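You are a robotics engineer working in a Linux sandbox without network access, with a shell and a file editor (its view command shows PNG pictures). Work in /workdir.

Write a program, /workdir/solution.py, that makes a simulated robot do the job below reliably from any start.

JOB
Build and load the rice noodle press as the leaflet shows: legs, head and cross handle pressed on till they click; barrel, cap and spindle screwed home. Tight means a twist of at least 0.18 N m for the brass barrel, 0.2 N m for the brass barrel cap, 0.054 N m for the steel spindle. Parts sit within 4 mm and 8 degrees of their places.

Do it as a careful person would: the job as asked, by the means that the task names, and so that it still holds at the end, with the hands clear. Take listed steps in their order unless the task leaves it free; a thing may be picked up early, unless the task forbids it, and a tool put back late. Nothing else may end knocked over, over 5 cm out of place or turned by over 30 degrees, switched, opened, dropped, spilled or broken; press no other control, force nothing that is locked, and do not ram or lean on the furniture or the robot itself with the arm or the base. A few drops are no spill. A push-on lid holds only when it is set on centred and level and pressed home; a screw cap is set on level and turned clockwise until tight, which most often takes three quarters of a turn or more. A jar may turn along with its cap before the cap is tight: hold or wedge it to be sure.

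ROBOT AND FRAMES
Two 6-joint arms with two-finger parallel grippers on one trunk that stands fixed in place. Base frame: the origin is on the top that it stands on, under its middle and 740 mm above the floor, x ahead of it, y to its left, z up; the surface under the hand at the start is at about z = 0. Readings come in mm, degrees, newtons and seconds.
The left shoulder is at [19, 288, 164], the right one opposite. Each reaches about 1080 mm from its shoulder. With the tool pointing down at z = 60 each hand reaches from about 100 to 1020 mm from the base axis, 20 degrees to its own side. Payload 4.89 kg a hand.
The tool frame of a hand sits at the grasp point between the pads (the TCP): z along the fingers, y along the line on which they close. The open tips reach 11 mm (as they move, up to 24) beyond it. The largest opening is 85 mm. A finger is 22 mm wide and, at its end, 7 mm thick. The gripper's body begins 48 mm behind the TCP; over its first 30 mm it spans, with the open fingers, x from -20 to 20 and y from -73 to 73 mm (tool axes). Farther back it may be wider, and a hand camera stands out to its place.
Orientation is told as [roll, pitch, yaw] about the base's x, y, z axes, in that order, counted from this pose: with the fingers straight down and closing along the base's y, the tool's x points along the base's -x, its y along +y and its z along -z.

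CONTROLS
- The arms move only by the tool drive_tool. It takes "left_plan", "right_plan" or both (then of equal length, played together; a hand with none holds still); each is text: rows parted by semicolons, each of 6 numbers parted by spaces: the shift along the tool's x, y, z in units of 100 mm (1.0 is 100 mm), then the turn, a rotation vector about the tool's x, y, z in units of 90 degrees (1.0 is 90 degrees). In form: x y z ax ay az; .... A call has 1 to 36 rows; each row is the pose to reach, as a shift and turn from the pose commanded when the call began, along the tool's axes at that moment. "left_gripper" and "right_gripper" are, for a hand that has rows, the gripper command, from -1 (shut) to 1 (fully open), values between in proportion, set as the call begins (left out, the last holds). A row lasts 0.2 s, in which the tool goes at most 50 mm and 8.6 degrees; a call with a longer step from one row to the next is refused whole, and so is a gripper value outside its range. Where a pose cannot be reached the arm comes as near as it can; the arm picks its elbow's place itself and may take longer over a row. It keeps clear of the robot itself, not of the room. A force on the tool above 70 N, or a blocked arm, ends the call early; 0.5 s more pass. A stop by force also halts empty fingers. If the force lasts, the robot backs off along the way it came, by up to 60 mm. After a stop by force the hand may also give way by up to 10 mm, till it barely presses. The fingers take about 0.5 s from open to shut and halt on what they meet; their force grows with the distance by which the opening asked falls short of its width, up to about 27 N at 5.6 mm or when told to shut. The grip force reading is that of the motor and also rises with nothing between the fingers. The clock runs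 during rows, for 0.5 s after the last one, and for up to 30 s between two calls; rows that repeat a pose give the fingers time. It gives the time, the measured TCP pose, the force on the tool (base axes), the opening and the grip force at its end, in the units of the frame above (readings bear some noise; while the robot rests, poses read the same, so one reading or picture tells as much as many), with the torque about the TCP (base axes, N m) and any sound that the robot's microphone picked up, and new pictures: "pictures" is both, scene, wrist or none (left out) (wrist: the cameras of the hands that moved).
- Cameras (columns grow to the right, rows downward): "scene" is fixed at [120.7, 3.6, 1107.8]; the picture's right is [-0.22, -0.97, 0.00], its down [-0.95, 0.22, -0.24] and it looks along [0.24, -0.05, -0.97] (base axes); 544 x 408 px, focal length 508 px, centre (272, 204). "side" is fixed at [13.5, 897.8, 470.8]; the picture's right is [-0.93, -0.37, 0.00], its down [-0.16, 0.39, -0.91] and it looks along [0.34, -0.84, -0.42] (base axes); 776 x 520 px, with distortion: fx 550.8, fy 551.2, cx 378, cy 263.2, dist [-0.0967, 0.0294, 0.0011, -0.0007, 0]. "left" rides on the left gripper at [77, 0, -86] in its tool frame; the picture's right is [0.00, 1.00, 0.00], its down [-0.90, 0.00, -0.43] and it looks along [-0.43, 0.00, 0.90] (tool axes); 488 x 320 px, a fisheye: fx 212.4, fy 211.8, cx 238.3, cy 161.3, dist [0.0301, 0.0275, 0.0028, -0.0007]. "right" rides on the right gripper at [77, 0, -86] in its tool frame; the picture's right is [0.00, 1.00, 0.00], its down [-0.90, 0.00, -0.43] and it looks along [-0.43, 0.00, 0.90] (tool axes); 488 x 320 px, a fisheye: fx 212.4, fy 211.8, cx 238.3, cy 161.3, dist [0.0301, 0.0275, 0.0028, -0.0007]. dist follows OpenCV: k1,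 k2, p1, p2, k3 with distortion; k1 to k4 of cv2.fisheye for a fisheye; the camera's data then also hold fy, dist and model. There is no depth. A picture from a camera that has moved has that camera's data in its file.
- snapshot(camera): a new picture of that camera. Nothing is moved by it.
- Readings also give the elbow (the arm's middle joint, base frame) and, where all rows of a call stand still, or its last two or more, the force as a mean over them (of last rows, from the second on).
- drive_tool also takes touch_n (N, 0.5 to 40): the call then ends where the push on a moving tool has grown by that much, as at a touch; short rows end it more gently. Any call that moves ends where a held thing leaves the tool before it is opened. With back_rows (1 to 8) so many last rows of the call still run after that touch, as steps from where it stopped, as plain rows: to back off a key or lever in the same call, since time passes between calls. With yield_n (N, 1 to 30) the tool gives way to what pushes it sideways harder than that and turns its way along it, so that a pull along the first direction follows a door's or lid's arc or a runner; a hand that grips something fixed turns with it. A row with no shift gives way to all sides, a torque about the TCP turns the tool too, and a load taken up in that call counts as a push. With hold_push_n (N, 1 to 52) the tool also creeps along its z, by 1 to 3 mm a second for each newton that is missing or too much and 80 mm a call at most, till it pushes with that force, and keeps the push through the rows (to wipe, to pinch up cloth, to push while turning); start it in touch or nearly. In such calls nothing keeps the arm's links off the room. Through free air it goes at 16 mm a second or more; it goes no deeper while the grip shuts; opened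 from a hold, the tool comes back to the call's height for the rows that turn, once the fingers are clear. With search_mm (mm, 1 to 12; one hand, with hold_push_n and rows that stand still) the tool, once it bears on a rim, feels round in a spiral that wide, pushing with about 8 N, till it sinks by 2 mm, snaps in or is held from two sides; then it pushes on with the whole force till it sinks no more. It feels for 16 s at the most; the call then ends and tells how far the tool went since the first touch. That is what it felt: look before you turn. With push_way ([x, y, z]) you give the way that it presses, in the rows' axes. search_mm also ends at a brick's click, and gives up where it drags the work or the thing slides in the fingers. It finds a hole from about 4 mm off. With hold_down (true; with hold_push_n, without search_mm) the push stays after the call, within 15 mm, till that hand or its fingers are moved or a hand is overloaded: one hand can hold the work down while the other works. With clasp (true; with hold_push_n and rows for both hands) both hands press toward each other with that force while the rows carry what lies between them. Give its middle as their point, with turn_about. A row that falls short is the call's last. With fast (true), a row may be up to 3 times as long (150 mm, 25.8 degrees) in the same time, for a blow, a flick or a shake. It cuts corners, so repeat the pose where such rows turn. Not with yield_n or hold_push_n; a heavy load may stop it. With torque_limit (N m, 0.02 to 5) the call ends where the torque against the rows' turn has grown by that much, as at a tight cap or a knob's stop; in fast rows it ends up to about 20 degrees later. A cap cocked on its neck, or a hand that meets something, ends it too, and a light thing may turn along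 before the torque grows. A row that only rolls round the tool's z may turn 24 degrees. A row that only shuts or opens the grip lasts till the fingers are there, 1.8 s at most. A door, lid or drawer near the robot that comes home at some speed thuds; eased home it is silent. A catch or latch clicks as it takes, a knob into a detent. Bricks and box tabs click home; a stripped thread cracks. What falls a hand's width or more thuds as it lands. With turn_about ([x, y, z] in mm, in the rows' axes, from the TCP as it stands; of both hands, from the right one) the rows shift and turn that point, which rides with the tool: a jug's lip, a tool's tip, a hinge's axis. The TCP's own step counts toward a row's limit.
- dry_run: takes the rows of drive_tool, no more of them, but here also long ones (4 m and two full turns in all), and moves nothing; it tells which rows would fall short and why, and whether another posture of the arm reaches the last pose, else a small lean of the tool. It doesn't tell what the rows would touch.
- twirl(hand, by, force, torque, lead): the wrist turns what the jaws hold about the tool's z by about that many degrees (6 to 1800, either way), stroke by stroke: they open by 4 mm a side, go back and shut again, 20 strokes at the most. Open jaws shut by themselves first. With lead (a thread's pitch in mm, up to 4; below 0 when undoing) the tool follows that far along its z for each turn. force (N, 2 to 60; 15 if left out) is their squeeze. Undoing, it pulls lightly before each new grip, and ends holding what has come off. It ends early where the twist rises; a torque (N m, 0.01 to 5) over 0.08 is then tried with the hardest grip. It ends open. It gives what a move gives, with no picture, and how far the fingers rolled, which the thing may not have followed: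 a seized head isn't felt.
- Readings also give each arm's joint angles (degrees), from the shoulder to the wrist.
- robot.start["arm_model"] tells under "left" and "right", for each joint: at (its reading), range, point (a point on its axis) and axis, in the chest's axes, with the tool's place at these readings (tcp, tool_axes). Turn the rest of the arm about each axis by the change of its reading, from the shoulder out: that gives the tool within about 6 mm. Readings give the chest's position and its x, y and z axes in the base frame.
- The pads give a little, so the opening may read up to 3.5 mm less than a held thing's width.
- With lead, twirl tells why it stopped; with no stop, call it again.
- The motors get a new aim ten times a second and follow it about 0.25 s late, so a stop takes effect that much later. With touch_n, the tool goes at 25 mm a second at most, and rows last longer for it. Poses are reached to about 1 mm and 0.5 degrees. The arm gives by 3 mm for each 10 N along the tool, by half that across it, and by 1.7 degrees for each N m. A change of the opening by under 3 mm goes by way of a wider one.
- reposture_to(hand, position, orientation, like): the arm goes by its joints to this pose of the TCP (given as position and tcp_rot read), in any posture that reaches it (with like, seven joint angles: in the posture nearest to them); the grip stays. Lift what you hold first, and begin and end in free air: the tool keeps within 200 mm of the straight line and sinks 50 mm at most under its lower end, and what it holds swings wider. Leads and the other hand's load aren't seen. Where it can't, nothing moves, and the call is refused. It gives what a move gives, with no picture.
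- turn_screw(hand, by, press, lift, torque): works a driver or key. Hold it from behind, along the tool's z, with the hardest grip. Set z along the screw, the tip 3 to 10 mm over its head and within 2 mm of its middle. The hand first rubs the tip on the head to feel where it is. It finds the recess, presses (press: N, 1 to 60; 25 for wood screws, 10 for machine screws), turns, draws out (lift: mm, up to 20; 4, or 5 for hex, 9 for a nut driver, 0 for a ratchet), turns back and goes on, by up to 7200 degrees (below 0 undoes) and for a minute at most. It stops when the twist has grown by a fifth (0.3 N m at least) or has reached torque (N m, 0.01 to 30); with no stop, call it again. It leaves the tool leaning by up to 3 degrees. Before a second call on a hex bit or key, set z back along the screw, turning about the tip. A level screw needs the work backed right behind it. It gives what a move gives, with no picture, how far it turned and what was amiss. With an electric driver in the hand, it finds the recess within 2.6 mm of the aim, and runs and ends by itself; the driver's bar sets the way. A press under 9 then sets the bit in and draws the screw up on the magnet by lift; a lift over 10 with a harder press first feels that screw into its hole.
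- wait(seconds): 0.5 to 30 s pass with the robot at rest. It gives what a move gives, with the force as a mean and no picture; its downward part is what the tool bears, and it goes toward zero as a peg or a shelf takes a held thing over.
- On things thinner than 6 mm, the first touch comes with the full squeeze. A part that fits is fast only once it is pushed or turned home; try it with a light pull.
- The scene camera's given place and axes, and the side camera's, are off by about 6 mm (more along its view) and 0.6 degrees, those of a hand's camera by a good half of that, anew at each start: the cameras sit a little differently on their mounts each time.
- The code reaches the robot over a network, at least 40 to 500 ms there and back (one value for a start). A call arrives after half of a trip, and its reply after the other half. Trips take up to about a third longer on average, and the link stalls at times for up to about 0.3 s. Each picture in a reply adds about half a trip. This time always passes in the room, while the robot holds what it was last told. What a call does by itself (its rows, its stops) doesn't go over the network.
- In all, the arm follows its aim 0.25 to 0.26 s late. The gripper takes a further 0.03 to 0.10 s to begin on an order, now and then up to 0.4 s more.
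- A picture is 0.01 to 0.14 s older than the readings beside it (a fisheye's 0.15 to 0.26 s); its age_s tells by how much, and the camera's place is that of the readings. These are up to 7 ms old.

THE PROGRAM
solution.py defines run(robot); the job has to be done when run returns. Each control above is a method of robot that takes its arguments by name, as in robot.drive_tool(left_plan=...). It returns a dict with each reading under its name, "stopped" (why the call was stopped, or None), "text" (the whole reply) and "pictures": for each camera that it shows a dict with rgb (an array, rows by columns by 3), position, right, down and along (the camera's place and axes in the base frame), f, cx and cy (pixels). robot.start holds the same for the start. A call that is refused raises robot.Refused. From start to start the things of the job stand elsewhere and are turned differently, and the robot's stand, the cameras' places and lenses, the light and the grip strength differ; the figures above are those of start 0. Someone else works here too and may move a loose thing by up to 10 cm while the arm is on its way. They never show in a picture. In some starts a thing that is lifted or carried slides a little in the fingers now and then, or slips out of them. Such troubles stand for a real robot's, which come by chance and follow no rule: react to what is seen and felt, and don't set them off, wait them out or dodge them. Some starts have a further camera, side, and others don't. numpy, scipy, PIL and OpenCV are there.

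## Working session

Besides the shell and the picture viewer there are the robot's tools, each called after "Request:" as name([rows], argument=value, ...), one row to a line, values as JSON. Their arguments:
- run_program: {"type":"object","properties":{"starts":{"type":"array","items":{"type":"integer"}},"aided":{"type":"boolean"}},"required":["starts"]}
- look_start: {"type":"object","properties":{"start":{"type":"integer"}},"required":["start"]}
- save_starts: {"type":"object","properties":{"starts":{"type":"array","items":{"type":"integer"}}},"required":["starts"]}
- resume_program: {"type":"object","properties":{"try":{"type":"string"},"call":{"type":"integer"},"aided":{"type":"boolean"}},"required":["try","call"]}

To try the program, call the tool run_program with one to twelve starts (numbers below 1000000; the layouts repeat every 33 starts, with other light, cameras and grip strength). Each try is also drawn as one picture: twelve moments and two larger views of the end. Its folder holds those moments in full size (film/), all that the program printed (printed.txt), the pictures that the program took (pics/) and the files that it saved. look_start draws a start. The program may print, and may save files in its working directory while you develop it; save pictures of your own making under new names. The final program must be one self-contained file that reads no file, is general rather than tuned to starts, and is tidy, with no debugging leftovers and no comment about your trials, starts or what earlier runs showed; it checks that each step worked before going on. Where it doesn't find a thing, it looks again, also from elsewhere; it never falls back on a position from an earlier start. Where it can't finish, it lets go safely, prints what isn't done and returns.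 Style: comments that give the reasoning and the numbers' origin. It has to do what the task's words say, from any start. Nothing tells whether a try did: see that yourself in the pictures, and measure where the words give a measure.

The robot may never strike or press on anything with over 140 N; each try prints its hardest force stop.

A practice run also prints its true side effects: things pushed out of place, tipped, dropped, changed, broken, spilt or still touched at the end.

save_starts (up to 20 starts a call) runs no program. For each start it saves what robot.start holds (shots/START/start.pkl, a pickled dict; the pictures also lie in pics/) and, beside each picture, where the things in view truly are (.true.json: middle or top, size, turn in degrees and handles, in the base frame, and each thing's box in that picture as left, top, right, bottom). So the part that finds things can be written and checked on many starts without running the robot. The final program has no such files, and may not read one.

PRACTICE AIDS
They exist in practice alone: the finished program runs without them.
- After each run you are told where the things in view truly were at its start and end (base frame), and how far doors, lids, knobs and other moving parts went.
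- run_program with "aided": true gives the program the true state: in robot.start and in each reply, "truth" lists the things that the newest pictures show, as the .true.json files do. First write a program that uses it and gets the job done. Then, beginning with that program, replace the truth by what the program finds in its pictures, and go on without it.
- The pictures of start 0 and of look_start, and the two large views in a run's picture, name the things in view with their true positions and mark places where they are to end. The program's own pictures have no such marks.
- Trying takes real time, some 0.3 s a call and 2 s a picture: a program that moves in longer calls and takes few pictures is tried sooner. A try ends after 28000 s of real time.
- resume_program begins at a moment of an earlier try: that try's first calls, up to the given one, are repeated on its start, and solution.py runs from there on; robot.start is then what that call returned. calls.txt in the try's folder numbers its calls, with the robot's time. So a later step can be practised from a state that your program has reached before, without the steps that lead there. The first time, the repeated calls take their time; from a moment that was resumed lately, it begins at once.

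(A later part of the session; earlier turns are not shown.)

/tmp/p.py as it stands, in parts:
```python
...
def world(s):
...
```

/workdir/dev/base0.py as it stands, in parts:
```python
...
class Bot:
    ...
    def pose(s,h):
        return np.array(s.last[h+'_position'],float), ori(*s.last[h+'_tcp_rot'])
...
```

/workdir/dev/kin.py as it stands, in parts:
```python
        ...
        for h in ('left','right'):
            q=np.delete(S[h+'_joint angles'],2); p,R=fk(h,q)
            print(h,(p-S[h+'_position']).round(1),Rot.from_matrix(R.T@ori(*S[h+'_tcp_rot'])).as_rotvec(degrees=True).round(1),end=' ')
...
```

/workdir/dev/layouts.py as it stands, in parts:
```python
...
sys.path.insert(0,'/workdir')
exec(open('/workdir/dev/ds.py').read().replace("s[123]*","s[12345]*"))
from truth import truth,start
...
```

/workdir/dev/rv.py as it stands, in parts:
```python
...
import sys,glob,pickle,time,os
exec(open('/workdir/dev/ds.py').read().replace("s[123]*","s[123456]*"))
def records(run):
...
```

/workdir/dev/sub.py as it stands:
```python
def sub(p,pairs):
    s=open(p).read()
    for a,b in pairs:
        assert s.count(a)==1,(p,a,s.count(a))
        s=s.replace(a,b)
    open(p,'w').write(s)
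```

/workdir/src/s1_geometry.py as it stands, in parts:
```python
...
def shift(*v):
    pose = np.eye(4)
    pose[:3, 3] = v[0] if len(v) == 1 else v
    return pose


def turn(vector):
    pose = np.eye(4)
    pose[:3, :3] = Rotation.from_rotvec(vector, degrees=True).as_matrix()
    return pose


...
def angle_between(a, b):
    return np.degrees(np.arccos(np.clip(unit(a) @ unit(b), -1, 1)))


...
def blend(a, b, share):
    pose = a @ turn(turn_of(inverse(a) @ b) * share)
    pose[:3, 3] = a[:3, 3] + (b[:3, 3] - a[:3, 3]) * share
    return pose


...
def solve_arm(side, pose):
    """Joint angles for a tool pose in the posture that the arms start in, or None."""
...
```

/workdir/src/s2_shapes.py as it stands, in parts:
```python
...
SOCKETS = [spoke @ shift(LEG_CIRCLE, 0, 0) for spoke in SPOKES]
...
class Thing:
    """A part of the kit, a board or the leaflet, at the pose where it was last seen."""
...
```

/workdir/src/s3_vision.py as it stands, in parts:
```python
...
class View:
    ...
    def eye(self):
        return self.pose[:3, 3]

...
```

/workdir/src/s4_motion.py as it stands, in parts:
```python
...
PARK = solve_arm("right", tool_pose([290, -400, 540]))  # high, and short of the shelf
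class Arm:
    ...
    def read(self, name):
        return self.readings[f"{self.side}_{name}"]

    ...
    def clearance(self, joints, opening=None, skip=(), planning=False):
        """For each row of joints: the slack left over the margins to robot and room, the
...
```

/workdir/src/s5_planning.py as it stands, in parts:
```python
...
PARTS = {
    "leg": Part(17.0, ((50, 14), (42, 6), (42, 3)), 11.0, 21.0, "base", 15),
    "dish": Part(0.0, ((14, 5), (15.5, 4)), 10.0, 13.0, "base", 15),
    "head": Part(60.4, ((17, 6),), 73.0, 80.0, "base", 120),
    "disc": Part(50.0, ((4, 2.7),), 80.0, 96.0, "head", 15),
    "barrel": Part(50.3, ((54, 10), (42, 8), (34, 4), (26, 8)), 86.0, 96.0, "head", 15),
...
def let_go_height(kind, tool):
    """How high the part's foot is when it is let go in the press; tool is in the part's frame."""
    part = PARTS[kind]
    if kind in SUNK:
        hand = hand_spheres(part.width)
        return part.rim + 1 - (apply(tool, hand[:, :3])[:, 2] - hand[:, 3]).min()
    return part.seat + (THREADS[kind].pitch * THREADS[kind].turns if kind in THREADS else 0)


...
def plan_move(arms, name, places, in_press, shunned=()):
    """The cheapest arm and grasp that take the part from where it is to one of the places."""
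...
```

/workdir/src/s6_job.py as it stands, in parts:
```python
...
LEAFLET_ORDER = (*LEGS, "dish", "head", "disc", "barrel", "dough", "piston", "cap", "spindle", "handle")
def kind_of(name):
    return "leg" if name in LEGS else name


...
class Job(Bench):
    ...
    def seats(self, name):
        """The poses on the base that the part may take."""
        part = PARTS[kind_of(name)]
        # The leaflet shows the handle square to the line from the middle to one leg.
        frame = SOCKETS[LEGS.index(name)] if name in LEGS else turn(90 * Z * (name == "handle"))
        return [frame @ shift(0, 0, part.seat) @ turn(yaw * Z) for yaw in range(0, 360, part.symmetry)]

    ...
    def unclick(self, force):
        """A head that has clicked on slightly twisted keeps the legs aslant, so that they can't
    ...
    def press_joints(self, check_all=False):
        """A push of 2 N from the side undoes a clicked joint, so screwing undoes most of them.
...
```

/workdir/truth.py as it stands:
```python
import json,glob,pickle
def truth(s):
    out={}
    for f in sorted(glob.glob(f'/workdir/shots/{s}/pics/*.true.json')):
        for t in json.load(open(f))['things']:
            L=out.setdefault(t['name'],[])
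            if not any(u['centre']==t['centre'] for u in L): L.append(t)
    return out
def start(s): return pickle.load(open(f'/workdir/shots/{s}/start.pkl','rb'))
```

```bash
cd /workdir; grep "PLAN dough" runs/03*_start{125,26,59}/notes.txt; cat > /tmp/u.py <<'EOF'
__name__='x'
exec(open('/tmp/p.py').read())
np.set_printoptions(precision=1,suppress=True)
room,arms=world(26)
for name in ['leg 1','leg 2','leg 3','dish','head','disc','barrel','dough']:
    th=room.things[name]; p=PARTS[th.kind]; P=room.things['base'].pose@(SOCKETS[int(name[-1])-1] if th.kind=='leg' else np.eye(4))@shift(0,0,p.seat)
    if name!='dough': th.pose=P
print(th.pose,room.things['leaflet'].pose)
old=hand_spheres
for nm,f in (('new',old),('nobox',lambda o:old(o)[old(o)[:,0]>-40]),('noknuckle',lambda o:old(o)[np.abs(old(o)[:,1])!=0.2*o/2+45])):
    hand_spheres=f
    pl=plan_move(arms,name,[P@turn(a*Z) for a in range(0,360,p.symmetry)],True); print(nm,pl.arm and pl.arm.side,pl.grasp,pl.cost)
EOF
python3 /tmp/u.py; grep -n "leaflet" dev/ds.py
```

```text
runs/037_start125/notes.txt:[271|548] PLAN dough right ((26, 5), 75, 75, 0) 112 
runs/033_start26/notes.txt:[838|1971] PLAN dough right ((21, 4), 75, 75, 0) 115 
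runs/034_start59/notes.txt:[262|495] PLAN dough right ((26, 5), 75, 75, 0) 103 
[[   0.    -0.1    1.   485. ]
 [   0.     1.     0.1 -217.2]
 [  -1.     0.     0.    18. ]
 [   0.     0.     0.     1. ]] [[  1.   -0.1   0.  518.1]
 [  0.1   1.    0.   75.9]
 [  0.    0.    1.    0. ]
 [  0.    0.    0.    1. ]]
new None None inf
nobox right Grasp(hold=(21, 4), azimuth=165, tilt=75, flip=0) 114.21034671934498
noknuckle None None inf
5:NAME={'noodle press base':'base','noodle dish':'dish','pierced brass disc':'disc','rice dough roll':'dough','wooden piston':'piston','steel leg':'leg','three-armed press head':'head','brass barrel':'barrel','brass barrel cap':'cap','steel spindle':'spindle','cross handle':'handle','noodle press leaflet':'leaflet','press barrel board':'right board','press frame board':'left board'}
9:    if k=='leaflet': P=P@shift(-97,0,0)
48:        rest=[t for t in things if t not in big and t.truth['tilt']<1 and t.kind!='leaflet']
```

```bash
cd /workdir; python3 - <<'EOF'
exec(open('/workdir/dev/sub.py').read())
sub('src/s5_planning.py',[('''        hand = hand_spheres(part.width)
        return part.rim''','''        hand = hand_spheres(part.width)
        hand = hand[hand[:, 0] > -40]  # the box may hang lower than the rim, far outside it
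        return part.rim''')])
EOF
export OMP_NUM_THREADS=1 OPENBLAS_NUM_THREADS=1; python3 /tmp/p.py 26 27; cat > dev/presscheck.py <<'EOF'
__name__='x'
exec(open('/workdir/dev/layouts.py').read().replace("s[12345]*","s[123456]*"))
class Fake:
    def __init__(s,st): s.start=st
for s in range(int(sys.argv[1]),int(sys.argv[2])):
    room,_=world(s); b=Job(Fake(start(s))); b.things.update(room.things); b.room.right_edge,b.room.left_edge=room.right_edge,room.left_edge
    for n in LEAFLET_ORDER:
        seat=b.seats(n)[s%3 if n=='handle' else 0]; b.built[n]=seat; b.things[n]=Thing(kind_of(n),b.things['base'].pose@seat)
    out=[]
    for arm in b.arms:
        def tr(goal,o=None,arm=arm): arm.readings[arm.side+'_joint angles']=np.insert(solve_arm(arm.side,goal),2,0); arm.readings[arm.other.side+'_joint angles']=np.insert(PARK,2,0)
        def pl(path,*a,arm=arm,**k):
            if len(path)==5:
                J=[solve_arm(arm.side,blend(p,q,t)) for p,q in zip(path,path[1:]) for t in np.linspace(0,1,6)]
                out.append(f'{arm.side[0]}{angle_between(path[0][:3,2],-Z):.0f}/{arm.clearance(np.array(J),0,(),True)[1].min():.0f}')
        arm.travel=tr; arm.play=pl
    op=b.press
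    def pr(*a):
        r=op(*a)
        if not r: out.append('X')
        return r
    b.press=pr
    t=time.time(); b.readings['clicked']=1; b.press_joints(); out[7:]=['|']; b.unclick(5)
    print(s,' '.join(out),round(time.time()-t),flush=True)
EOF
(timeout 550 python3 dev/presscheck.py 0 17 > /tmp/o1 2>&1 &); timeout 550 python3 dev/presscheck.py 17 33 > /tmp/o2 2>&1; sleep 15; cat /tmp/o1 /tmp/o2
```

```text
26 4s dough:r75/114
0 l12/6 l12/6 l12/6 l24/7 l24/7 l24/6 l0/4 | l12/5 l12/6 22
1 r12/4 r12/6 r12/6 r24/7 r24/6 r24/6 r0/4 | r12/6 r12/6 23
2 l12/6 l12/6 l12/6 l24/7 l24/7 l24/7 l0/4 | l12/6 l12/6 22
3 l12/6 l12/3 l12/6 l24/6 l24/6 l24/7 l0/4 | l12/5 l12/5 24
4 r12/6 r12/6 r12/6 r24/6 r24/7 r24/7 r0/4 | r12/6 r12/6 23
5 l12/5 l12/6 l12/6 l24/7 l24/7 l24/7 l0/4 | l12/5 l12/5 20
6 l12/5 l12/3 l12/5 l24/4 l24/6 l24/7 l0/4 | l12/7 l12/7 18
7 l12/6 l12/3 l12/6 l24/6 l24/6 l24/6 l0/4 | l12/3 l12/3 18
8 l12/6 l12/6 l12/6 l24/7 l24/7 l24/7 l0/4 | l12/6 l12/6 19
9 l12/6 l12/2 l12/6 l24/5 l24/6 l24/7 l0/4 | l12/5 l12/6 19
10 l12/6 l12/4 l12/6 l24/7 l24/6 l24/6 l0/4 | l12/4 l12/4 21
11 r12/6 r12/6 r12/6 r24/6 r24/7 r24/7 r0/4 | r12/6 r12/6 20
12 l12/6 l12/6 l12/2 l24/6 l24/6 l24/6 l0/4 | l12/5 l12/6 17
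13 r12/6 r24/7 r12/6 r24/7 l24/6 l24/6 l0/4 | r12/6 r12/6 15
14 l12/6 l12/6 l12/6 l24/7 l24/7 l24/7 l0/4 | l12/6 l12/6 15
17 r12/6 r12/6 r12/2 r24/6 r24/7 r24/6 r0/4 | r12/6 r12/6 15
18 l12/5 l12/3 l12/6 l24/7 l24/7 l24/6 l0/4 | l12/7 l12/7 19
19 l12/4 l12/6 l12/6 l24/7 l24/5 l24/6 l0/4 | l12/5 l12/5 15
20 l12/6 l12/6 l12/5 l24/7 l24/7 l24/7 l0/4 | l12/6 l12/6 16
21 r12/6 r12/6 r12/4 r24/6 r24/6 r24/7 r0/4 | r12/5 r12/5 15
22 l12/5 l12/6 l12/6 l24/7 l24/6 l24/6 l0/4 | l12/6 l12/6 18
23 l12/6 l12/6 l12/6 l24/7 l24/7 l24/7 l0/4 | l12/6 l12/6 17
24 l12/6 l12/2 l12/6 l24/6 l24/6 l24/7 l0/4 | l12/5 l12/5 17
25 r12/6 r12/6 r12/6 r24/6 r24/7 r24/7 r0/4 | r12/6 r12/6 16
26 l12/6 l12/6 l12/6 l24/7 l24/7 l24/7 l0/4 | l12/6 l12/6 18
27 r12/6 r12/4 r24/7 r24/6 r24/4 r24/7 r0/4 | r0/2 r0/2 18
28 l12/4 l12/3 l12/6 l24/7 l24/6 l24/6 l0/4 | l12/5 r12/5 26
29 l12/5 l12/6 l12/6 l24/6 l24/7 l24/6 l0/4 | l12/6 l12/5 23
30 l12/6 l12/4 l12/6 l24/7 l24/7 l24/7 l0/4 | l0/2 l0/2 20
31 l12/6 l12/5 l12/6 l24/6 l24/6 l24/7 l0/4 | l12/6 l12/6 22
32 r12/6 r12/6 r12/2 r24/6 r24/7 r24/6 r0/4 | r12/6 r12/6 22
```

```bash
cd /workdir && ls && cat dev/build.sh && wc -l src/*.py && ls runs | tail -15 && nproc && free -g && df -h . | tail -1
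```

```text
dev
pics
runs
shots
solution.py
src
start0
truth.py
#!/bin/bash
# usage: build.sh main.py [modules...]
cd /workdir; m=$1; shift
if [ $# -eq 0 ]; then cat src/s*.py > solution.py; else for k in "$@"; do cat src/s$k*.py; done > solution.py; fi
[ -n "$m" ] && [ "$m" != "-" ] && cat $m >> solution.py
python3 -c "import ast;ast.parse(open('/workdir/solution.py').read())" && wc -l solution.py; date
   228 src/s1_geometry.py
   221 src/s2_shapes.py
   453 src/s3_vision.py
   340 src/s4_motion.py
   210 src/s5_planning.py
   734 src/s6_job.py
  2186 total
036_start111
036_start47
036_start63
037_start118
037_start120
037_start122
037_start124
037_start125
037_start128
037_start130
037_start131
037_start135
037_start46
037_start47
037_start63
2
               total        used        free      shared  buff/cache   available
Mem:               3           0           3           0           0           3
Swap:              0           0           0
/dev/vda        252G  2.5G   79G   4% /
```

```bash
cd /workdir && cat dev/main_dev.py
```

```text
# ---- dev wrapper: logging only
import time as _time, pickle as _pickle, traceback as _tb
np.set_printoptions(precision=1,suppress=True,linewidth=170,legacy='1.25')
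_SKIP=('clock','left_','right_','chest','left joints','right joints','taken','stops so far')
_NAME={'noodle press base':'base','noodle dish':'dish','pierced brass disc':'disc','rice dough roll':'dough','wooden piston':'piston','steel leg':'leg','three-armed press head':'head','brass barrel':'barrel','brass barrel cap':'cap','steel spindle':'spindle','cross handle':'handle','noodle press leaflet':'leaflet','press barrel board':'right board','press frame board':'left board'}
_G={'truth':[],'views':[],'n':0,'clock':0,'snd':''}
def _log(*a):
    with open('log.txt','a') as f: f.write(' '.join(str(x) for x in a)+'\n')
def _note(*a):
    t=f'[{_G["n"]}|{_G["clock"]:.0f}] '+' '.join(str(x) for x in a); _log('*',t)
    with open('notes.txt','a') as f: f.write(t+'\n')
class _Logged:
    def __init__(s,robot): s.r=robot; s.start=robot.start; s.Refused=robot.Refused
    def __getattr__(s,name):
        def f(**a):
            _G['n']+=1
            short={k:(f'{v.count(";")+1}r[{" ".join("%.3g"%float(x) for x in v.split(";")[-1].split())}]' if k.endswith('_plan') else v) for k,v in a.items()}
            t0=_time.time()
            try: r=getattr(s.r,name)(**a)
            except Exception as e: _note('REFUSED',name,short,e); raise
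            _G['clock']=r.get('clock') or _G['clock']
            if name=='snapshot': _G['truth']=r.get('truth') or []
            extra=[l[:150] for l in r.get('text','').split('\n') if not l.startswith(_SKIP)]
            _G['snd']+=''.join('+' if w=='snap' else '-' for w in re.findall('snap|pop',' '.join(l for l in r.get('text','').split('\n') if l.startswith('heard'))))
            x=[x for x in SIDES if x+'_plan' in a]
            _log(f'#{_G["n"]} t={r.get("clock")} r{_time.time()-t0:.1f}',name[:5],' '.join(f'{k}={v}' for k,v in short.items()),*[f'| {r[x+"_position"]} {r[x+"_tcp_rot"]} F{r[x+"_contact_force"]} T{r[x+"_torque"][2]} w{r[x+"_grip_width"]} f{r[x+"_finger_force"]}' for x in x],extra or '')
            bad=[l for l in extra if any(w in l for w in('leant','blocked','out of reach','left the tool','thud','crack','above'))]
            if bad: _note('!!',bad)
            return r
        return f
def _err(th):
    c=[t for t in _G['truth'] if _NAME.get(t['name'])==th.kind]
    if not c: return ''
    def cen(t): return np.array(t['centre'])-(18*heading(t['yaw']+90) if th.kind=='head' else 0)
    t=min(c,key=lambda t:np.linalg.norm(cen(t)-th.centre)); return f'err{th.centre-cen(t)} tilt {tilt_of(th.pose):.0f}/{t["tilt"]}'
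def _wrap(cls,name,after=None,before=None):
    old=getattr(cls,name)
    def new(s,*a,**k):
        b=before(s,*a,**k) if before else None
        r=old(s,*a,**k)
        if after: after(s,r,b,*a,**k)
        return r
    setattr(cls,name,new)
def _look(s,v,b):
    v.n=_G['n']; rec=dict(n=_G['n'],side=s.side,pic=dict(v.picture),tool=s.pose,opening=s.opening,depth=v.robot_depth.astype(np.float16),error=s.camera.error,table=s.camera.table,truth=_G['truth'],things={n:(t.kind,t.pose) for n,t in s.room.things.items()},load=s.load,hold=s.hold)
    with open('views.pkl','ab') as f: _pickle.dump(rec,f)
_wrap(Arm,'look',_look)
_wrap(Bench,'survey',lambda s,r,b:_note('survey',s.room.right_edge,s.room.left_edge,'doubted',s.doubted,[np.r_[a.camera.error[:3,3],turn_of(a.camera.error)] for a in s.arms],'; '.join(f'{n} {t.centre.round()} {t.score:.2f}'+(f' t{tilt_of(t.pose):.0f}' if t.play is LOOSE else '') for n,t in s.things.items())))
_wrap(Bench,'search',lambda s,r,b,n:_note('found',n,s.things[n].centre,'%.2f'%s.things[n].score,'tilt %.0f'%tilt_of(s.things[n].pose),_err(s.things[n])),lambda s,n:_note('SEARCH',n))
_wrap(Bench,'inspect',lambda s,r,b,n:_note('inspect',n,'%.2f'%s.things[n].score,'tilt %.0f'%tilt_of(s.things[n].pose),_err(s.things[n])))
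_wrap(Bench,'as_seen',lambda s,r,b,n,v:r is not None and (_note if r.score<.35 else _log)('  as_seen',n,'%.2f'%r.score,'moved %.1f'%gap(r.pose,s.things[n].pose),_err(s.things[n])))
_wrap(Bench,'confirm',lambda s,r,b,n,v:_note('confirm',n,'%.2f'%s.things[n].score,'moved %.1f'%gap(b,s.things[n].pose),_err(s.things[n])),lambda s,n,v:s.things[n].pose)
_wrap(Job,'plan',lambda s,r,b,n,sh:_note('PLAN',n,r[0].arm.side,tuple(r[0].grasp),'%.0f'%r[0].cost,'' if r[1] else 'STAGE') if r[0] else _note('SHOVE',n))
_wrap(Job,'grip',lambda s,r,b,a,t,w:r or _note('GRIP FAILED',a.opening,(inverse(t)@a.pose)[:3,3]))
_wrap(Bench,'fit_load',lambda s,r,b,a,v:_note('load','%.2f'%s.things[a.load].score,'' if r else 'UNCONFIRMED','d',(a.hold-b)[:3,3],turn_of(a.hold@inverse(b)),_err(s.things[a.load])),lambda s,a,v:a.hold)
_wrap(Job,'lower',lambda s,r,b,a,se:_note('lower',r,f'calls {_G["n"]-b} xyz',(a.pose-se)[:3,3],'clicked',s.readings['clicked']),lambda *a:_G['n'])
_wrap(Job,'check_seated',lambda s,r,b,n,f=True:_note('seated' if r else 'NOT SEATED',n,_err(s.things[n]),'calls',_G['n']-b,'clicked',s.readings['clicked']),lambda *a:_G['n'])
_wrap(Job,'press',lambda s,r,b,p,f=7,w=-Z:_note('press' if w[2]<-.5 else 'SIDE',p.round(),f,_G['snd'][b:],'->',s.readings['clicked'],'' if r else 'NOT DONE'),lambda s,*a:len(_G['snd']))
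_wrap(Job,'free_hands',None,lambda s,n,sl:_note('SLIP' if sl else 'TROUBLE',[(a.load,a.pose[:3,3]) for a in s.arms if a.load]))
_wrap(Job,'screw_home',lambda s,r,b,a,n:_note('screwed' if r else 'NOT TIGHT',n,'twists',_G.pop('tw',[]),'clicked',s.readings['clicked']))
_wrap(Arm,'twist',lambda s,r,b,w:_G.setdefault('tw',[]).append(round(float(r),2)))
_wrap(Job,'set_aside',None,lambda s,a,p=None:_note('ASIDE',a.load))
_rib=rib_offsets
def rib_offsets(b,v):
    r=list(_rib(b,v)); _note('RIBS',np.round(r,2).tolist(),b.pose[:3,2]); return r
_oldinit=Trouble.__init__
Trouble.__init__=lambda s,t:(_oldinit(s,t),_note('RAISE',t))[0]
_build=Job.build
def _b(s):
    try: _build(s); _note('DONE clicked',s.readings['clicked'])
    except Trouble: raise
    except Exception: _note('CRASH',_tb.format_exc()[-1500:]); raise
Job.build=_b
_run=run
def run(robot):
    t0=_time.time()
    try: _run(_Logged(robot))
    except Exception: _note('CRASH',_tb.format_exc()[-1500:]); print('CRASH')
    import resource,os; _note('END real %.0f cpu %.0f rss %d'%(_time.time()-t0,_time.process_time(),resource.getrusage(0).ru_maxrss/1024),os.uname()[1])
```

```bash
cd /workdir && cat src/s1_geometry.py src/s2_shapes.py
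```

```text
"""Builds and loads the rice noodle press in the order of its leaflet.

Lengths are mm, angles degrees, poses 4 x 4 matrices in the base frame. The parts are found and
measured with the two hand cameras, since the fixed cameras may stand anywhere.
"""
import contextlib
import itertools
import re
from collections import namedtuple

import cv2
import numpy as np
from scipy import ndimage
from scipy.sparse import csgraph
from scipy.spatial.transform import Rotation

X, Y, Z = np.eye(3)
SIDES = ("left", "right")


class Trouble(Exception):
    """A step has not worked; the text tells how."""


class Slipped(Trouble):
    """A part has left the fingers."""


class Blocked(Trouble):
    """An arm doesn't get to where it was sent."""


class Lost(Trouble):
    """A thing has been looked for everywhere in vain."""


# ---------------------------------------------------------------------------------- geometry

def unit(v):
    return v / (np.linalg.norm(v, axis=-1, keepdims=True) + 1e-12)


def dot(a, b):
    return (a * b).sum(-1)


def shift(*v):
    pose = np.eye(4)
    pose[:3, 3] = v[0] if len(v) == 1 else v
    return pose


def turn(vector):
    pose = np.eye(4)
    pose[:3, :3] = Rotation.from_rotvec(vector, degrees=True).as_matrix()
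    return pose


def turn_of(pose):
    return Rotation.from_matrix(pose[:3, :3]).as_rotvec(degrees=True)


def inverse(pose):
    out = np.eye(4)
    out[:3, :3] = pose[:3, :3].T
    out[:3, 3] = -pose[:3, :3].T @ pose[:3, 3]
    return out


def apply(pose, points):
    return np.asarray(points, float) @ pose[:3, :3].T + pose[:3, 3]


def angle_between(a, b):
    return np.degrees(np.arccos(np.clip(unit(a) @ unit(b), -1, 1)))


def tilt_of(pose):
    return angle_between(pose[:3, 2], Z)


def yaw_of(pose):
    return np.degrees(np.arctan2(pose[1, 0], pose[0, 0]))


def wrap(angle, period=360.0):
    return (angle + period / 2) % period - period / 2


def heading(angle):
    angle = np.radians(angle)
    return np.stack([np.cos(angle), np.sin(angle), 0 * angle], -1)


def gap(a, b):
    return np.linalg.norm(a[:3, 3] - b[:3, 3])


def turn_between(a, b):
    return np.linalg.norm(turn_of(inverse(a) @ b))


def blend(a, b, share):
    pose = a @ turn(turn_of(inverse(a) @ b) * share)
    pose[:3, 3] = a[:3, 3] + (b[:3, 3] - a[:3, 3]) * share
    return pose


DOWN = turn(180 * Y)  # the tool's axes at roll, pitch and yaw 0


def tool_pose(position, roll=0.0, pitch=0.0, yaw=0.0):
    return shift(position) @ turn(yaw * Z) @ turn(pitch * Y) @ turn(roll * X) @ DOWN


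# ---------------------------------------------------------------------------------- the arms

# The right arm's chain as start["arm_model"] gives it; the left arm is its mirror image.
SHOULDER = np.array([60.0, -420.0, 164.0])
UPPER_ARM, FOREARM, OFFSET, WRIST, TOOL, FOOT_RADIUS = 425.0, 392.0, 134.0, 100.0, 242.0, 76.0
MIRROR = {"right": np.ones(3), "left": np.array([1.0, -1.0, 1.0])}
# Joint ranges less a few degrees. The elbow stops at 156, as dry_run refuses 159, and at 12 and
# the second wrist joint at 25 and 155 to stay off the poses where the arm could flip.
JOINT_LOW = np.array([-165.0, -90.0, 12.0, -60.0, 25.0, -170.0])
JOINT_HIGH = np.array([165.0, 108.0, 156.0, 267.0, 155.0, 170.0])


def foot_distance(points):
    """How far points lie from the axis of the nearer arm's foot."""
    return np.hypot(points[..., 0] - SHOULDER[0], np.abs(points[..., 1]) + SHOULDER[1])


def chain(side, joints):
    """Tool poses and link capsules (start, end, radius) for rows of six joint angles."""
    swing, lift, bend, pitch, yaw, roll = np.radians(np.atleast_2d(joints)).T[:, :, None]
    ahead = np.cos(swing) * X + np.sin(swing) * Y
    aside = np.cos(swing) * Y - np.sin(swing) * X

    def leaning(angle):
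        return np.sin(angle) * ahead + np.cos(angle) * Z

    shoulder = SHOULDER + 0 * ahead
    elbow = shoulder + UPPER_ARM * leaning(lift)
    wrist = elbow + FOREARM * leaning(lift + bend)
    link = leaning(lift + bend - pitch + np.pi / 2)
    centre = wrist + OFFSET * aside + WRIST * link
    z = aside * np.cos(yaw) - leaning(lift + bend - pitch) * np.sin(yaw)
    x = -link * np.cos(roll) - np.cross(z, link) * np.sin(roll)
    flip = MIRROR[side]
    tool = np.zeros((len(z), 4, 4))
    tool[:, :3, 0], tool[:, :3, 2], tool[:, :3, 3] = x * flip, z * flip, (centre + TOOL * z) * flip
    tool[:, :3, 1], tool[:, 3, 3] = np.cross(tool[:, :3, 2], tool[:, :3, 0]), 1
    links = [  # the housings and tubes of this kind of arm, from the foot to the flange
        (shoulder - 150 * Z, shoulder - 140 * Z, FOOT_RADIUS),
        (shoulder - 100 * Z, shoulder + 20 * Z, 60),
        (shoulder + 38 * aside, shoulder + 158 * aside, 60),
        (shoulder + 138 * aside, elbow + 138 * aside, 52),
        (elbow + 5 * aside, elbow + 147 * aside, 60), (elbow + 7 * aside, wrist + 7 * aside, 40),
        (wrist - 13 * aside, wrist + OFFSET * aside, 42),
        (wrist + OFFSET * aside - 10 * link, centre + 10 * link, 42),
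        (centre - 20 * z, centre + 130 * z, 42)]
    return tool, [(a * flip, b * flip, radius) for a, b, radius in links]


def solve_arm(side, pose):
    """Joint angles for a tool pose in the posture that the arms start in, or None."""
    x, z, tcp = (pose[:3, k] * MIRROR[side] for k in (0, 2, 3))
    centre = tcp - TOOL * z - SHOULDER
    reach = np.hypot(centre[0], centre[1])
    if reach < OFFSET + 10:
        return None
    swing = np.degrees(np.arctan2(centre[1], centre[0]) - np.arcsin(OFFSET / reach))
    ahead, aside = heading(swing), heading(swing + 90)
    lean = np.arctan2(-z @ ahead, -z[2])
    link = ahead * np.cos(lean) - Z * np.sin(lean)
    out, up = (centre - WRIST * link) @ ahead, (centre - WRIST * link)[2]
    cosine = (out ** 2 + up ** 2 - UPPER_ARM ** 2 - FOREARM ** 2) / (2 * UPPER_ARM * FOREARM)
    if abs(cosine) > 1:
        return None
    bend = np.arccos(cosine)
    lift = np.arctan2(out, up) - np.arctan2(FOREARM * np.sin(bend), UPPER_ARM + FOREARM * cosine)
    roll = np.arctan2(x @ np.cross(link, z), -x @ link)
    joints = np.r_[swing, np.degrees([lift, bend, lift + bend - lean, np.arccos(z @ aside), roll])]
    return joints if np.all((joints >= JOINT_LOW) & (joints <= JOINT_HIGH)) else None


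FULL_OPEN = 85.0


def tip_reach(opening):
    """How far the finger tips lie beyond the TCP: 11 mm open, 24 mm shut, on 57 mm links."""
    return np.sqrt(57.0 ** 2 - (opening / 2 - 5) ** 2) - 32.5


def hand_spheres(opening):
    """The gripper, its camera and the box opposite as spheres (x, y, z, radius) in the tool frame."""
    tip, half = tip_reach(opening), opening / 2
    spheres = [(0, 0, -100, 40), (80, 0, -100, 21), (55, 0, -115, 12)]
    for sign in (-1, 1):
        spheres += [(x, sign * (half + 3.5), tip - back, 3.5)
                    for x in (-7.5, 0, 7.5) for back in (3.5, 10, 17, 24, 31)]
        spheres += [(x, sign * (half + 8), tip - 40, 9) for x in (-5, 5)]
        spheres += [(x, sign * (half + 12), tip - 54, 14) for x in (-5, 5)]
        spheres += [(0, sign * (0.6 * half + 28), tip - 72, 20), (0, sign * 22, -72, 24),
                    (0, sign * (0.2 * half + 45), -58 - 0.4 * half, 20), (8, sign * 12, -65, 14),
                    (-46, sign * 16, -101, 20)]
    return np.array(spheres, float)


def link_spheres(links):
    """Capsules as rows of spheres: centres (poses, spheres, 3) and radii."""
    centres, radii = [], []
    for start, end, radius in links:
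        count = int(np.linalg.norm(end[0] - start[0]) / radius) + 2
        centres.append(start[:, None] + (end - start)[:, None] * np.linspace(0, 1, count)[:, None])
        radii += [radius] * count
    return np.concatenate(centres, 1), np.array(radii, float)


def capsule_distance(points, start, end, radius):
    run, offset = end - start, points - start
    share = np.clip((offset * run).sum(-1) / ((run * run).sum(-1) + 1e-9), 0, 1)
    return np.linalg.norm(offset - share[..., None] * run, axis=-1) - radius


def box_distance(points, low, high):
    over = np.maximum(low - points, points - high)
    return np.linalg.norm(np.maximum(over, 0), axis=-1) + np.minimum(over.max(-1), 0)


# ---------------------------------------------------------------------------------- shapes

class Lathe:
    """A turned body; its profile (radius, height) runs from the foot outward, up and back in."""

    def __init__(self, colour, profile, pose=np.eye(4), bevel=0.5):
        self.colour, self.pose, self.back, self.bevel = colour, pose, inverse(pose), bevel
        corners = np.array(profile, float)
        runs = np.roll(corners, -1, 0) - corners
        normals = unit(runs[:, ::-1] * (1, -1))
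        off_axis = corners[:, 0] > 0
        faces = off_axis | np.roll(off_axis, -1)
        self.starts, self.runs, self.normals = corners[faces], runs[faces], normals[faces]
        self.corners, self.after = corners[off_axis], normals[off_axis]
        self.before = np.roll(normals, 1, 0)[off_axis]
        radius = corners[:, 0].max()
        self.low = np.array([-radius, -radius, corners[:, 1].min()])
        self.high = np.array([radius, radius, corners[:, 1].max()])

    def distance(self, points):
        flat = np.stack([np.hypot(points[:, 0], points[:, 1]), points[:, 2]], -1)
        offset = flat[:, None] - self.starts
        share = np.clip((offset * self.runs).sum(-1) / (self.runs ** 2).sum(-1), 0, 1)
        distance = np.linalg.norm(offset - share[..., None] * self.runs, axis=-1).min(1)
        level = offset[..., 1] / np.where(self.runs[:, 1] == 0, 1e-9, self.runs[:, 1])
        crossed = (level >= 0) & (level < 1) & (offset[..., 0] < level * self.runs[:, 0])
        return np.where(crossed.sum(1) % 2, -distance, distance)

    def first_hit(self, eye, rays):
        """Where each ray eye + t * ray first meets a face, as t."""
        (r0, z0), (dr, dz) = self.starts.T, self.runs.T
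        flat = dz == 0
        slope = dr / np.where(flat, 1, dz)
        near, grow = r0 + slope * (eye[2] - z0), slope * rays[:, 2:]
        a = (rays[:, :2] ** 2).sum(1, keepdims=True) - grow ** 2 + 1e-9
        b = rays[:, :2] @ eye[:2, None] - near * grow
        square = b * b - a * (eye[:2] @ eye[:2] - near ** 2)
        first = np.full(a.shape, np.inf)
        for sign in (-1, 1):
            t = np.where(flat, (z0 - eye[2]) / (rays[:, 2:] + 1e-9),
                         (sign * np.sqrt(np.abs(square)) - b) / a)
            radius = np.hypot(eye[0] + t * rays[:, :1], eye[1] + t * rays[:, 1:2])
            share = np.where(flat, radius - r0, eye[2] + t * rays[:, 2:] - z0) / np.where(flat, dr, dz)
            met = (flat | (square > 0)) & (share >= 0) & (share <= 1) & (t > 0)
            first = np.where(met, np.minimum(first, t), first)
        return first.min(1)

    def edges(self, eye, step):
        """Rows of point, tangent and the normals of the two faces: rims and silhouettes."""
        rows = []
        for (r, z), before, after in zip(self.corners, self.before, self.after):
            out = heading(np.linspace(0, 360, max(8, int(2 * np.pi * r / step)), endpoint=False))
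            rows.append([r * out + z * Z, np.cross(out, Z),
                         before[0] * out + before[1] * Z, after[0] * out + after[1] * Z])
        for start, run, normal in zip(self.starts, self.runs, self.normals):
            length = np.hypot(*run)
            facing = normal @ (start - (0, eye[2])) / (normal[0] * np.hypot(*eye[:2]) + 1e-9)
            if abs(facing) < 1 and normal[0] > 0 and length > 1.5 * step:
                count = int(length / step)
                r, z = (start + (np.arange(count)[:, None] + 0.5) / count * run).T[:, :, None]
                for sign in (-1, 1):
                    angle = np.degrees(np.arctan2(eye[1], eye[0]) + sign * np.arccos(facing))
                    out = heading(np.full(count, angle))
                    face = normal[0] * out + normal[1] * Z
                    rows.append([r * out + z * Z, (run[0] * out + run[1] * Z) / length, face, face])
        return np.concatenate(rows, 1)


class Block:
    def __init__(self, colour, low, high, pose=np.eye(4), bevel=0.5):
        self.colour, self.pose, self.back, self.bevel = colour, pose, inverse(pose), bevel
        self.low, self.high = np.array(low, float), np.array(high, float)

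    def distance(self, points):
        return box_distance(points, self.low, self.high)

    def first_hit(self, eye, rays):
        ends = np.array([self.low - eye, self.high - eye])[:, None] / (rays + 1e-9)
        enter, leave = ends.min(0).max(1), ends.max(0).min(1)
        return np.where((enter < leave) & (enter > 0), enter, np.inf)

    def edges(self, eye, step):
        rows, middle, half = [], (self.low + self.high) / 2, (self.high - self.low) / 2
        for k, one, two in itertools.product(range(3), (-1, 1), (-1, 1)):
            along, first, second = np.roll(np.eye(3), -k, 0)
            count = int(2 * half[k] / step) + 1
            spread = (2 * np.arange(count)[:, None] + 1) / count - 1
            points = middle + half * (spread * along + one * first + two * second)
            rows.append(np.broadcast_arrays(points, one * two * along, one * first, two * second))
        return np.concatenate(rows, 1)


def rod(colour, radius, low, high, pose=np.eye(4), bevel=0.5):
    return Lathe(colour, [(0, low), (radius, low), (radius, high), (0, high)], pose, bevel)


def tube(colour, inner, outer, low, high, pose=np.eye(4), bevel=0.5):
    return Lathe(colour, [(inner, low), (outer, low), (outer, high), (inner, high)], pose, bevel)


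# The kit's parts, measured in hand-camera pictures and with the fingers. Each has its origin in
# the middle of its foot and z upward as it stands in the finished press.
LEG_CIRCLE = 72.0
SPOKES = [turn(angle * Z) for angle in (0, 120, 240)]
SOCKETS = [spoke @ shift(LEG_CIRCLE, 0, 0) for spoke in SPOKES]
HOLDERS = [shift(90, y, 0) for y in (-90, -20, 50)]
DISC_POST, HANDLE_POST = shift(-90, 90, 0), shift(-5, -55, 0) @ turn(90 * Z)
LEAFLET_SLOPE = 63.0
SHAPES = {
    "base": [rod("green", 94, 0, 10, bevel=0.8)]
    + [tube("green", 5.9, 12.2, 10, 21, socket) for socket in SOCKETS],
    "leg": [Lathe("pale", [(0, 0), (5.7, 0), (5.7, 10), (8.5, 10), (8.5, 62.6), (4.2, 62.6),
                           (4.2, 72), (0, 72)])],
    "dish": [Lathe("pale", [(0, 0), (35.5, 0), (47.4, 18.6), (35, 1.9), (0, 1.9)], bevel=0)],
    "head": [Lathe("green", [(20.3, 0), (30, 0), (30, 23), (26.4, 23), (26.4, 7), (20.3, 7)], bevel=1)]
    + [tube("green", 4.9, 11.7, 3, 9, socket) for socket in SOCKETS]
    + [Block("green", (29, -7.7, 3.5), (63, 7.7, 8.7), spoke) for spoke in SPOKES],
    "disc": [rod("brass", 25.1, 0, 6, bevel=0.8)],
    "barrel": [tube("brass", 21.3, 25.1, 0, 68, bevel=1.2)],
    "dough": [rod("pale", 18.2, 0, 34, bevel=4.5)],
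    "piston": [rod("brown", 20.3, 0, 26, bevel=1.3)],
    "cap": [Lathe("brass", [(26, 0), (30, 0), (30, 13), (11, 13), (11, 22), (5.3, 22), (5.3, 9),
                            (26, 9)], bevel=0.8)],
    "spindle": [Lathe("pale", [(0, 0), (4.3, 0), (4.3, 39.7), (11.4, 39.7), (11.4, 54.3), (4.1, 54.3),
                               (4.1, 64), (0, 64)])],
    "handle": [Lathe("brass", [(4.5, 0), (10.9, 0), (10.9, 15.6), (0, 15.6), (0, 10), (4.5, 10)], bevel=1.5)]
    + [Lathe("brown", [(0, 10), (4.5, 10), (4.5, 17), (6.6, 22), (6.6, 55), (0, 55)],
             shift(0, 0, 9) @ turn(way * Y), 2) for way in (-90, 90)],
    "left board": [Block("board", (-130.2, -150.2, 1.5), (130.2, 150.2, 12), bevel=1.5)]
    + [tube("brown", 5, 12.3, 12, 24, holder) for holder in HOLDERS],
    "right board": [Block("board", (-130.2, -130.2, 1.5), (130.2, 130.2, 12), bevel=1.5),
                    rod("brown", 15, 12, 20, DISC_POST), rod("brown", 4, 12, 19, HANDLE_POST),
                    tube("brown", 5, 12, 12, 34, shift(85, -40, 0))],
    "leaflet": [Block("pale", (0, -210, -2), (297, 210, 0), turn(-LEAFLET_SLOPE * Y), 0)],
}


FIXTURES = ("base", "left board", "right board", "leaflet")
FLAT = np.diag([20, 20, 0.3, 0.3, 0.3, 20])  # the play of a thing that stands on a known level
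LOOSE = np.diag([20, 20, 8, 12, 12, 20])


class Thing:
    """A part of the kit, a board or the leaflet, at the pose where it was last seen."""

    def __init__(self, kind, pose):
        self.kind, self.pose, self.solids = kind, pose, SHAPES[kind]
        corners = np.vstack([apply(s.pose, list(itertools.product(*zip(s.low, s.high))))
                             for s in self.solids])
        self.low, self.high = corners.min(0), corners.max(0)
        self.radius = np.linalg.norm(self.high - self.low) / 2
        self.score = self.weight = 0.0  # how well the pictures bear the pose out
        self.play = FLAT
        self.views = []  # those that show it where it is now
        self.inspected = False

    @property
    def centre(self):
        return apply(self.pose, (self.low + self.high) / 2 * (1 if self.kind == "leaflet" else Z))

    def surface(self, step):
        """Points along all rims and edges, about a step apart."""
        return np.vstack([apply(self.pose @ solid.pose, solid.edges(1e4 * X, step)[0])
                          for solid in self.solids])

    def distance(self, points, exact_within=30.0):
        """Signed distance from the surface; farther out, that from the bounding box."""
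        local = apply(inverse(self.pose), points)
        distance = box_distance(local, self.low, self.high)
        near = distance < exact_within
        if near.any():
            distance[near] = np.min([s.distance(apply(s.back, local[near])) for s in self.solids], 0)
        return distance

    def first_hit(self, eye, rays):
        first = np.full(len(rays), np.inf)
        for solid in self.solids:
            back = solid.back @ inverse(self.pose)
            start, turned = apply(back, eye), rays @ back[:3, :3].T
            middle = (solid.low + solid.high) / 2 - start
            near = np.linalg.norm(np.cross(unit(turned), middle), axis=1) \
                < np.linalg.norm(solid.high - solid.low) / 2
            if near.any():
                first[near] = np.minimum(first[near], solid.first_hit(start, turned[near]))
        return first

    def outline(self, eye, step):
        """The edges seen from the eye: points, outward directions square to the line of sight,
        tangents, whether each borders on the background, and the colour class inside."""
        rows, bevels, colours = [], [], []
        for solid in self.solids:
            pose = self.pose @ solid.pose
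            edges = solid.edges(apply(inverse(pose), eye), step) @ pose[:3, :3].T
            edges[0] += pose[:3, 3]
            rows.append(edges)
            bevels += [solid.bevel] * edges.shape[1]
            colours += [CLASSES.index(solid.colour)] * edges.shape[1]
        points, tangents, first, second = np.concatenate(rows, 1)
        sight = unit(eye - points)
        facing = np.array([dot(first, sight), dot(second, sight)])
        between = unit(first + second)
        out = np.cross(sight, tangents)
        across = np.linalg.norm(out, axis=1) > 0.2
        out = unit(out) * np.where(dot(out, between) < 0, -1, 1)[:, None]
        convex = dot(np.cross(first, second), tangents) > -1e-6
        contour = convex & (facing.min(0) < 1e-3)
        # An edge is rounded off; what shows of it is its silhouette, or the middle of the bend.
        rounded = np.where(contour[:, None], out, between) \
            - (first + second) / (1 + dot(first, second))[:, None]
        probes = points + 0.4 * between + 0.6 * sight
        points = points + (np.array(bevels) * convex)[:, None] * rounded
        keep = across & (facing.max(0) > -1e-3) & (contour | (dot(first, second) < 0.9))
        keep[keep] = self.first_hit(eye, probes[keep] - eye) > 1
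        border = contour[keep] & np.isinf(self.first_hit(eye, (probes + 2 * out)[keep] - eye))
        return points[keep], out[keep], tangents[keep], border, np.array(colours)[keep]


def end_over_end(thing):
    return thing.pose @ shift(0, 0, thing.high[2]) @ turn(180 * X)
```

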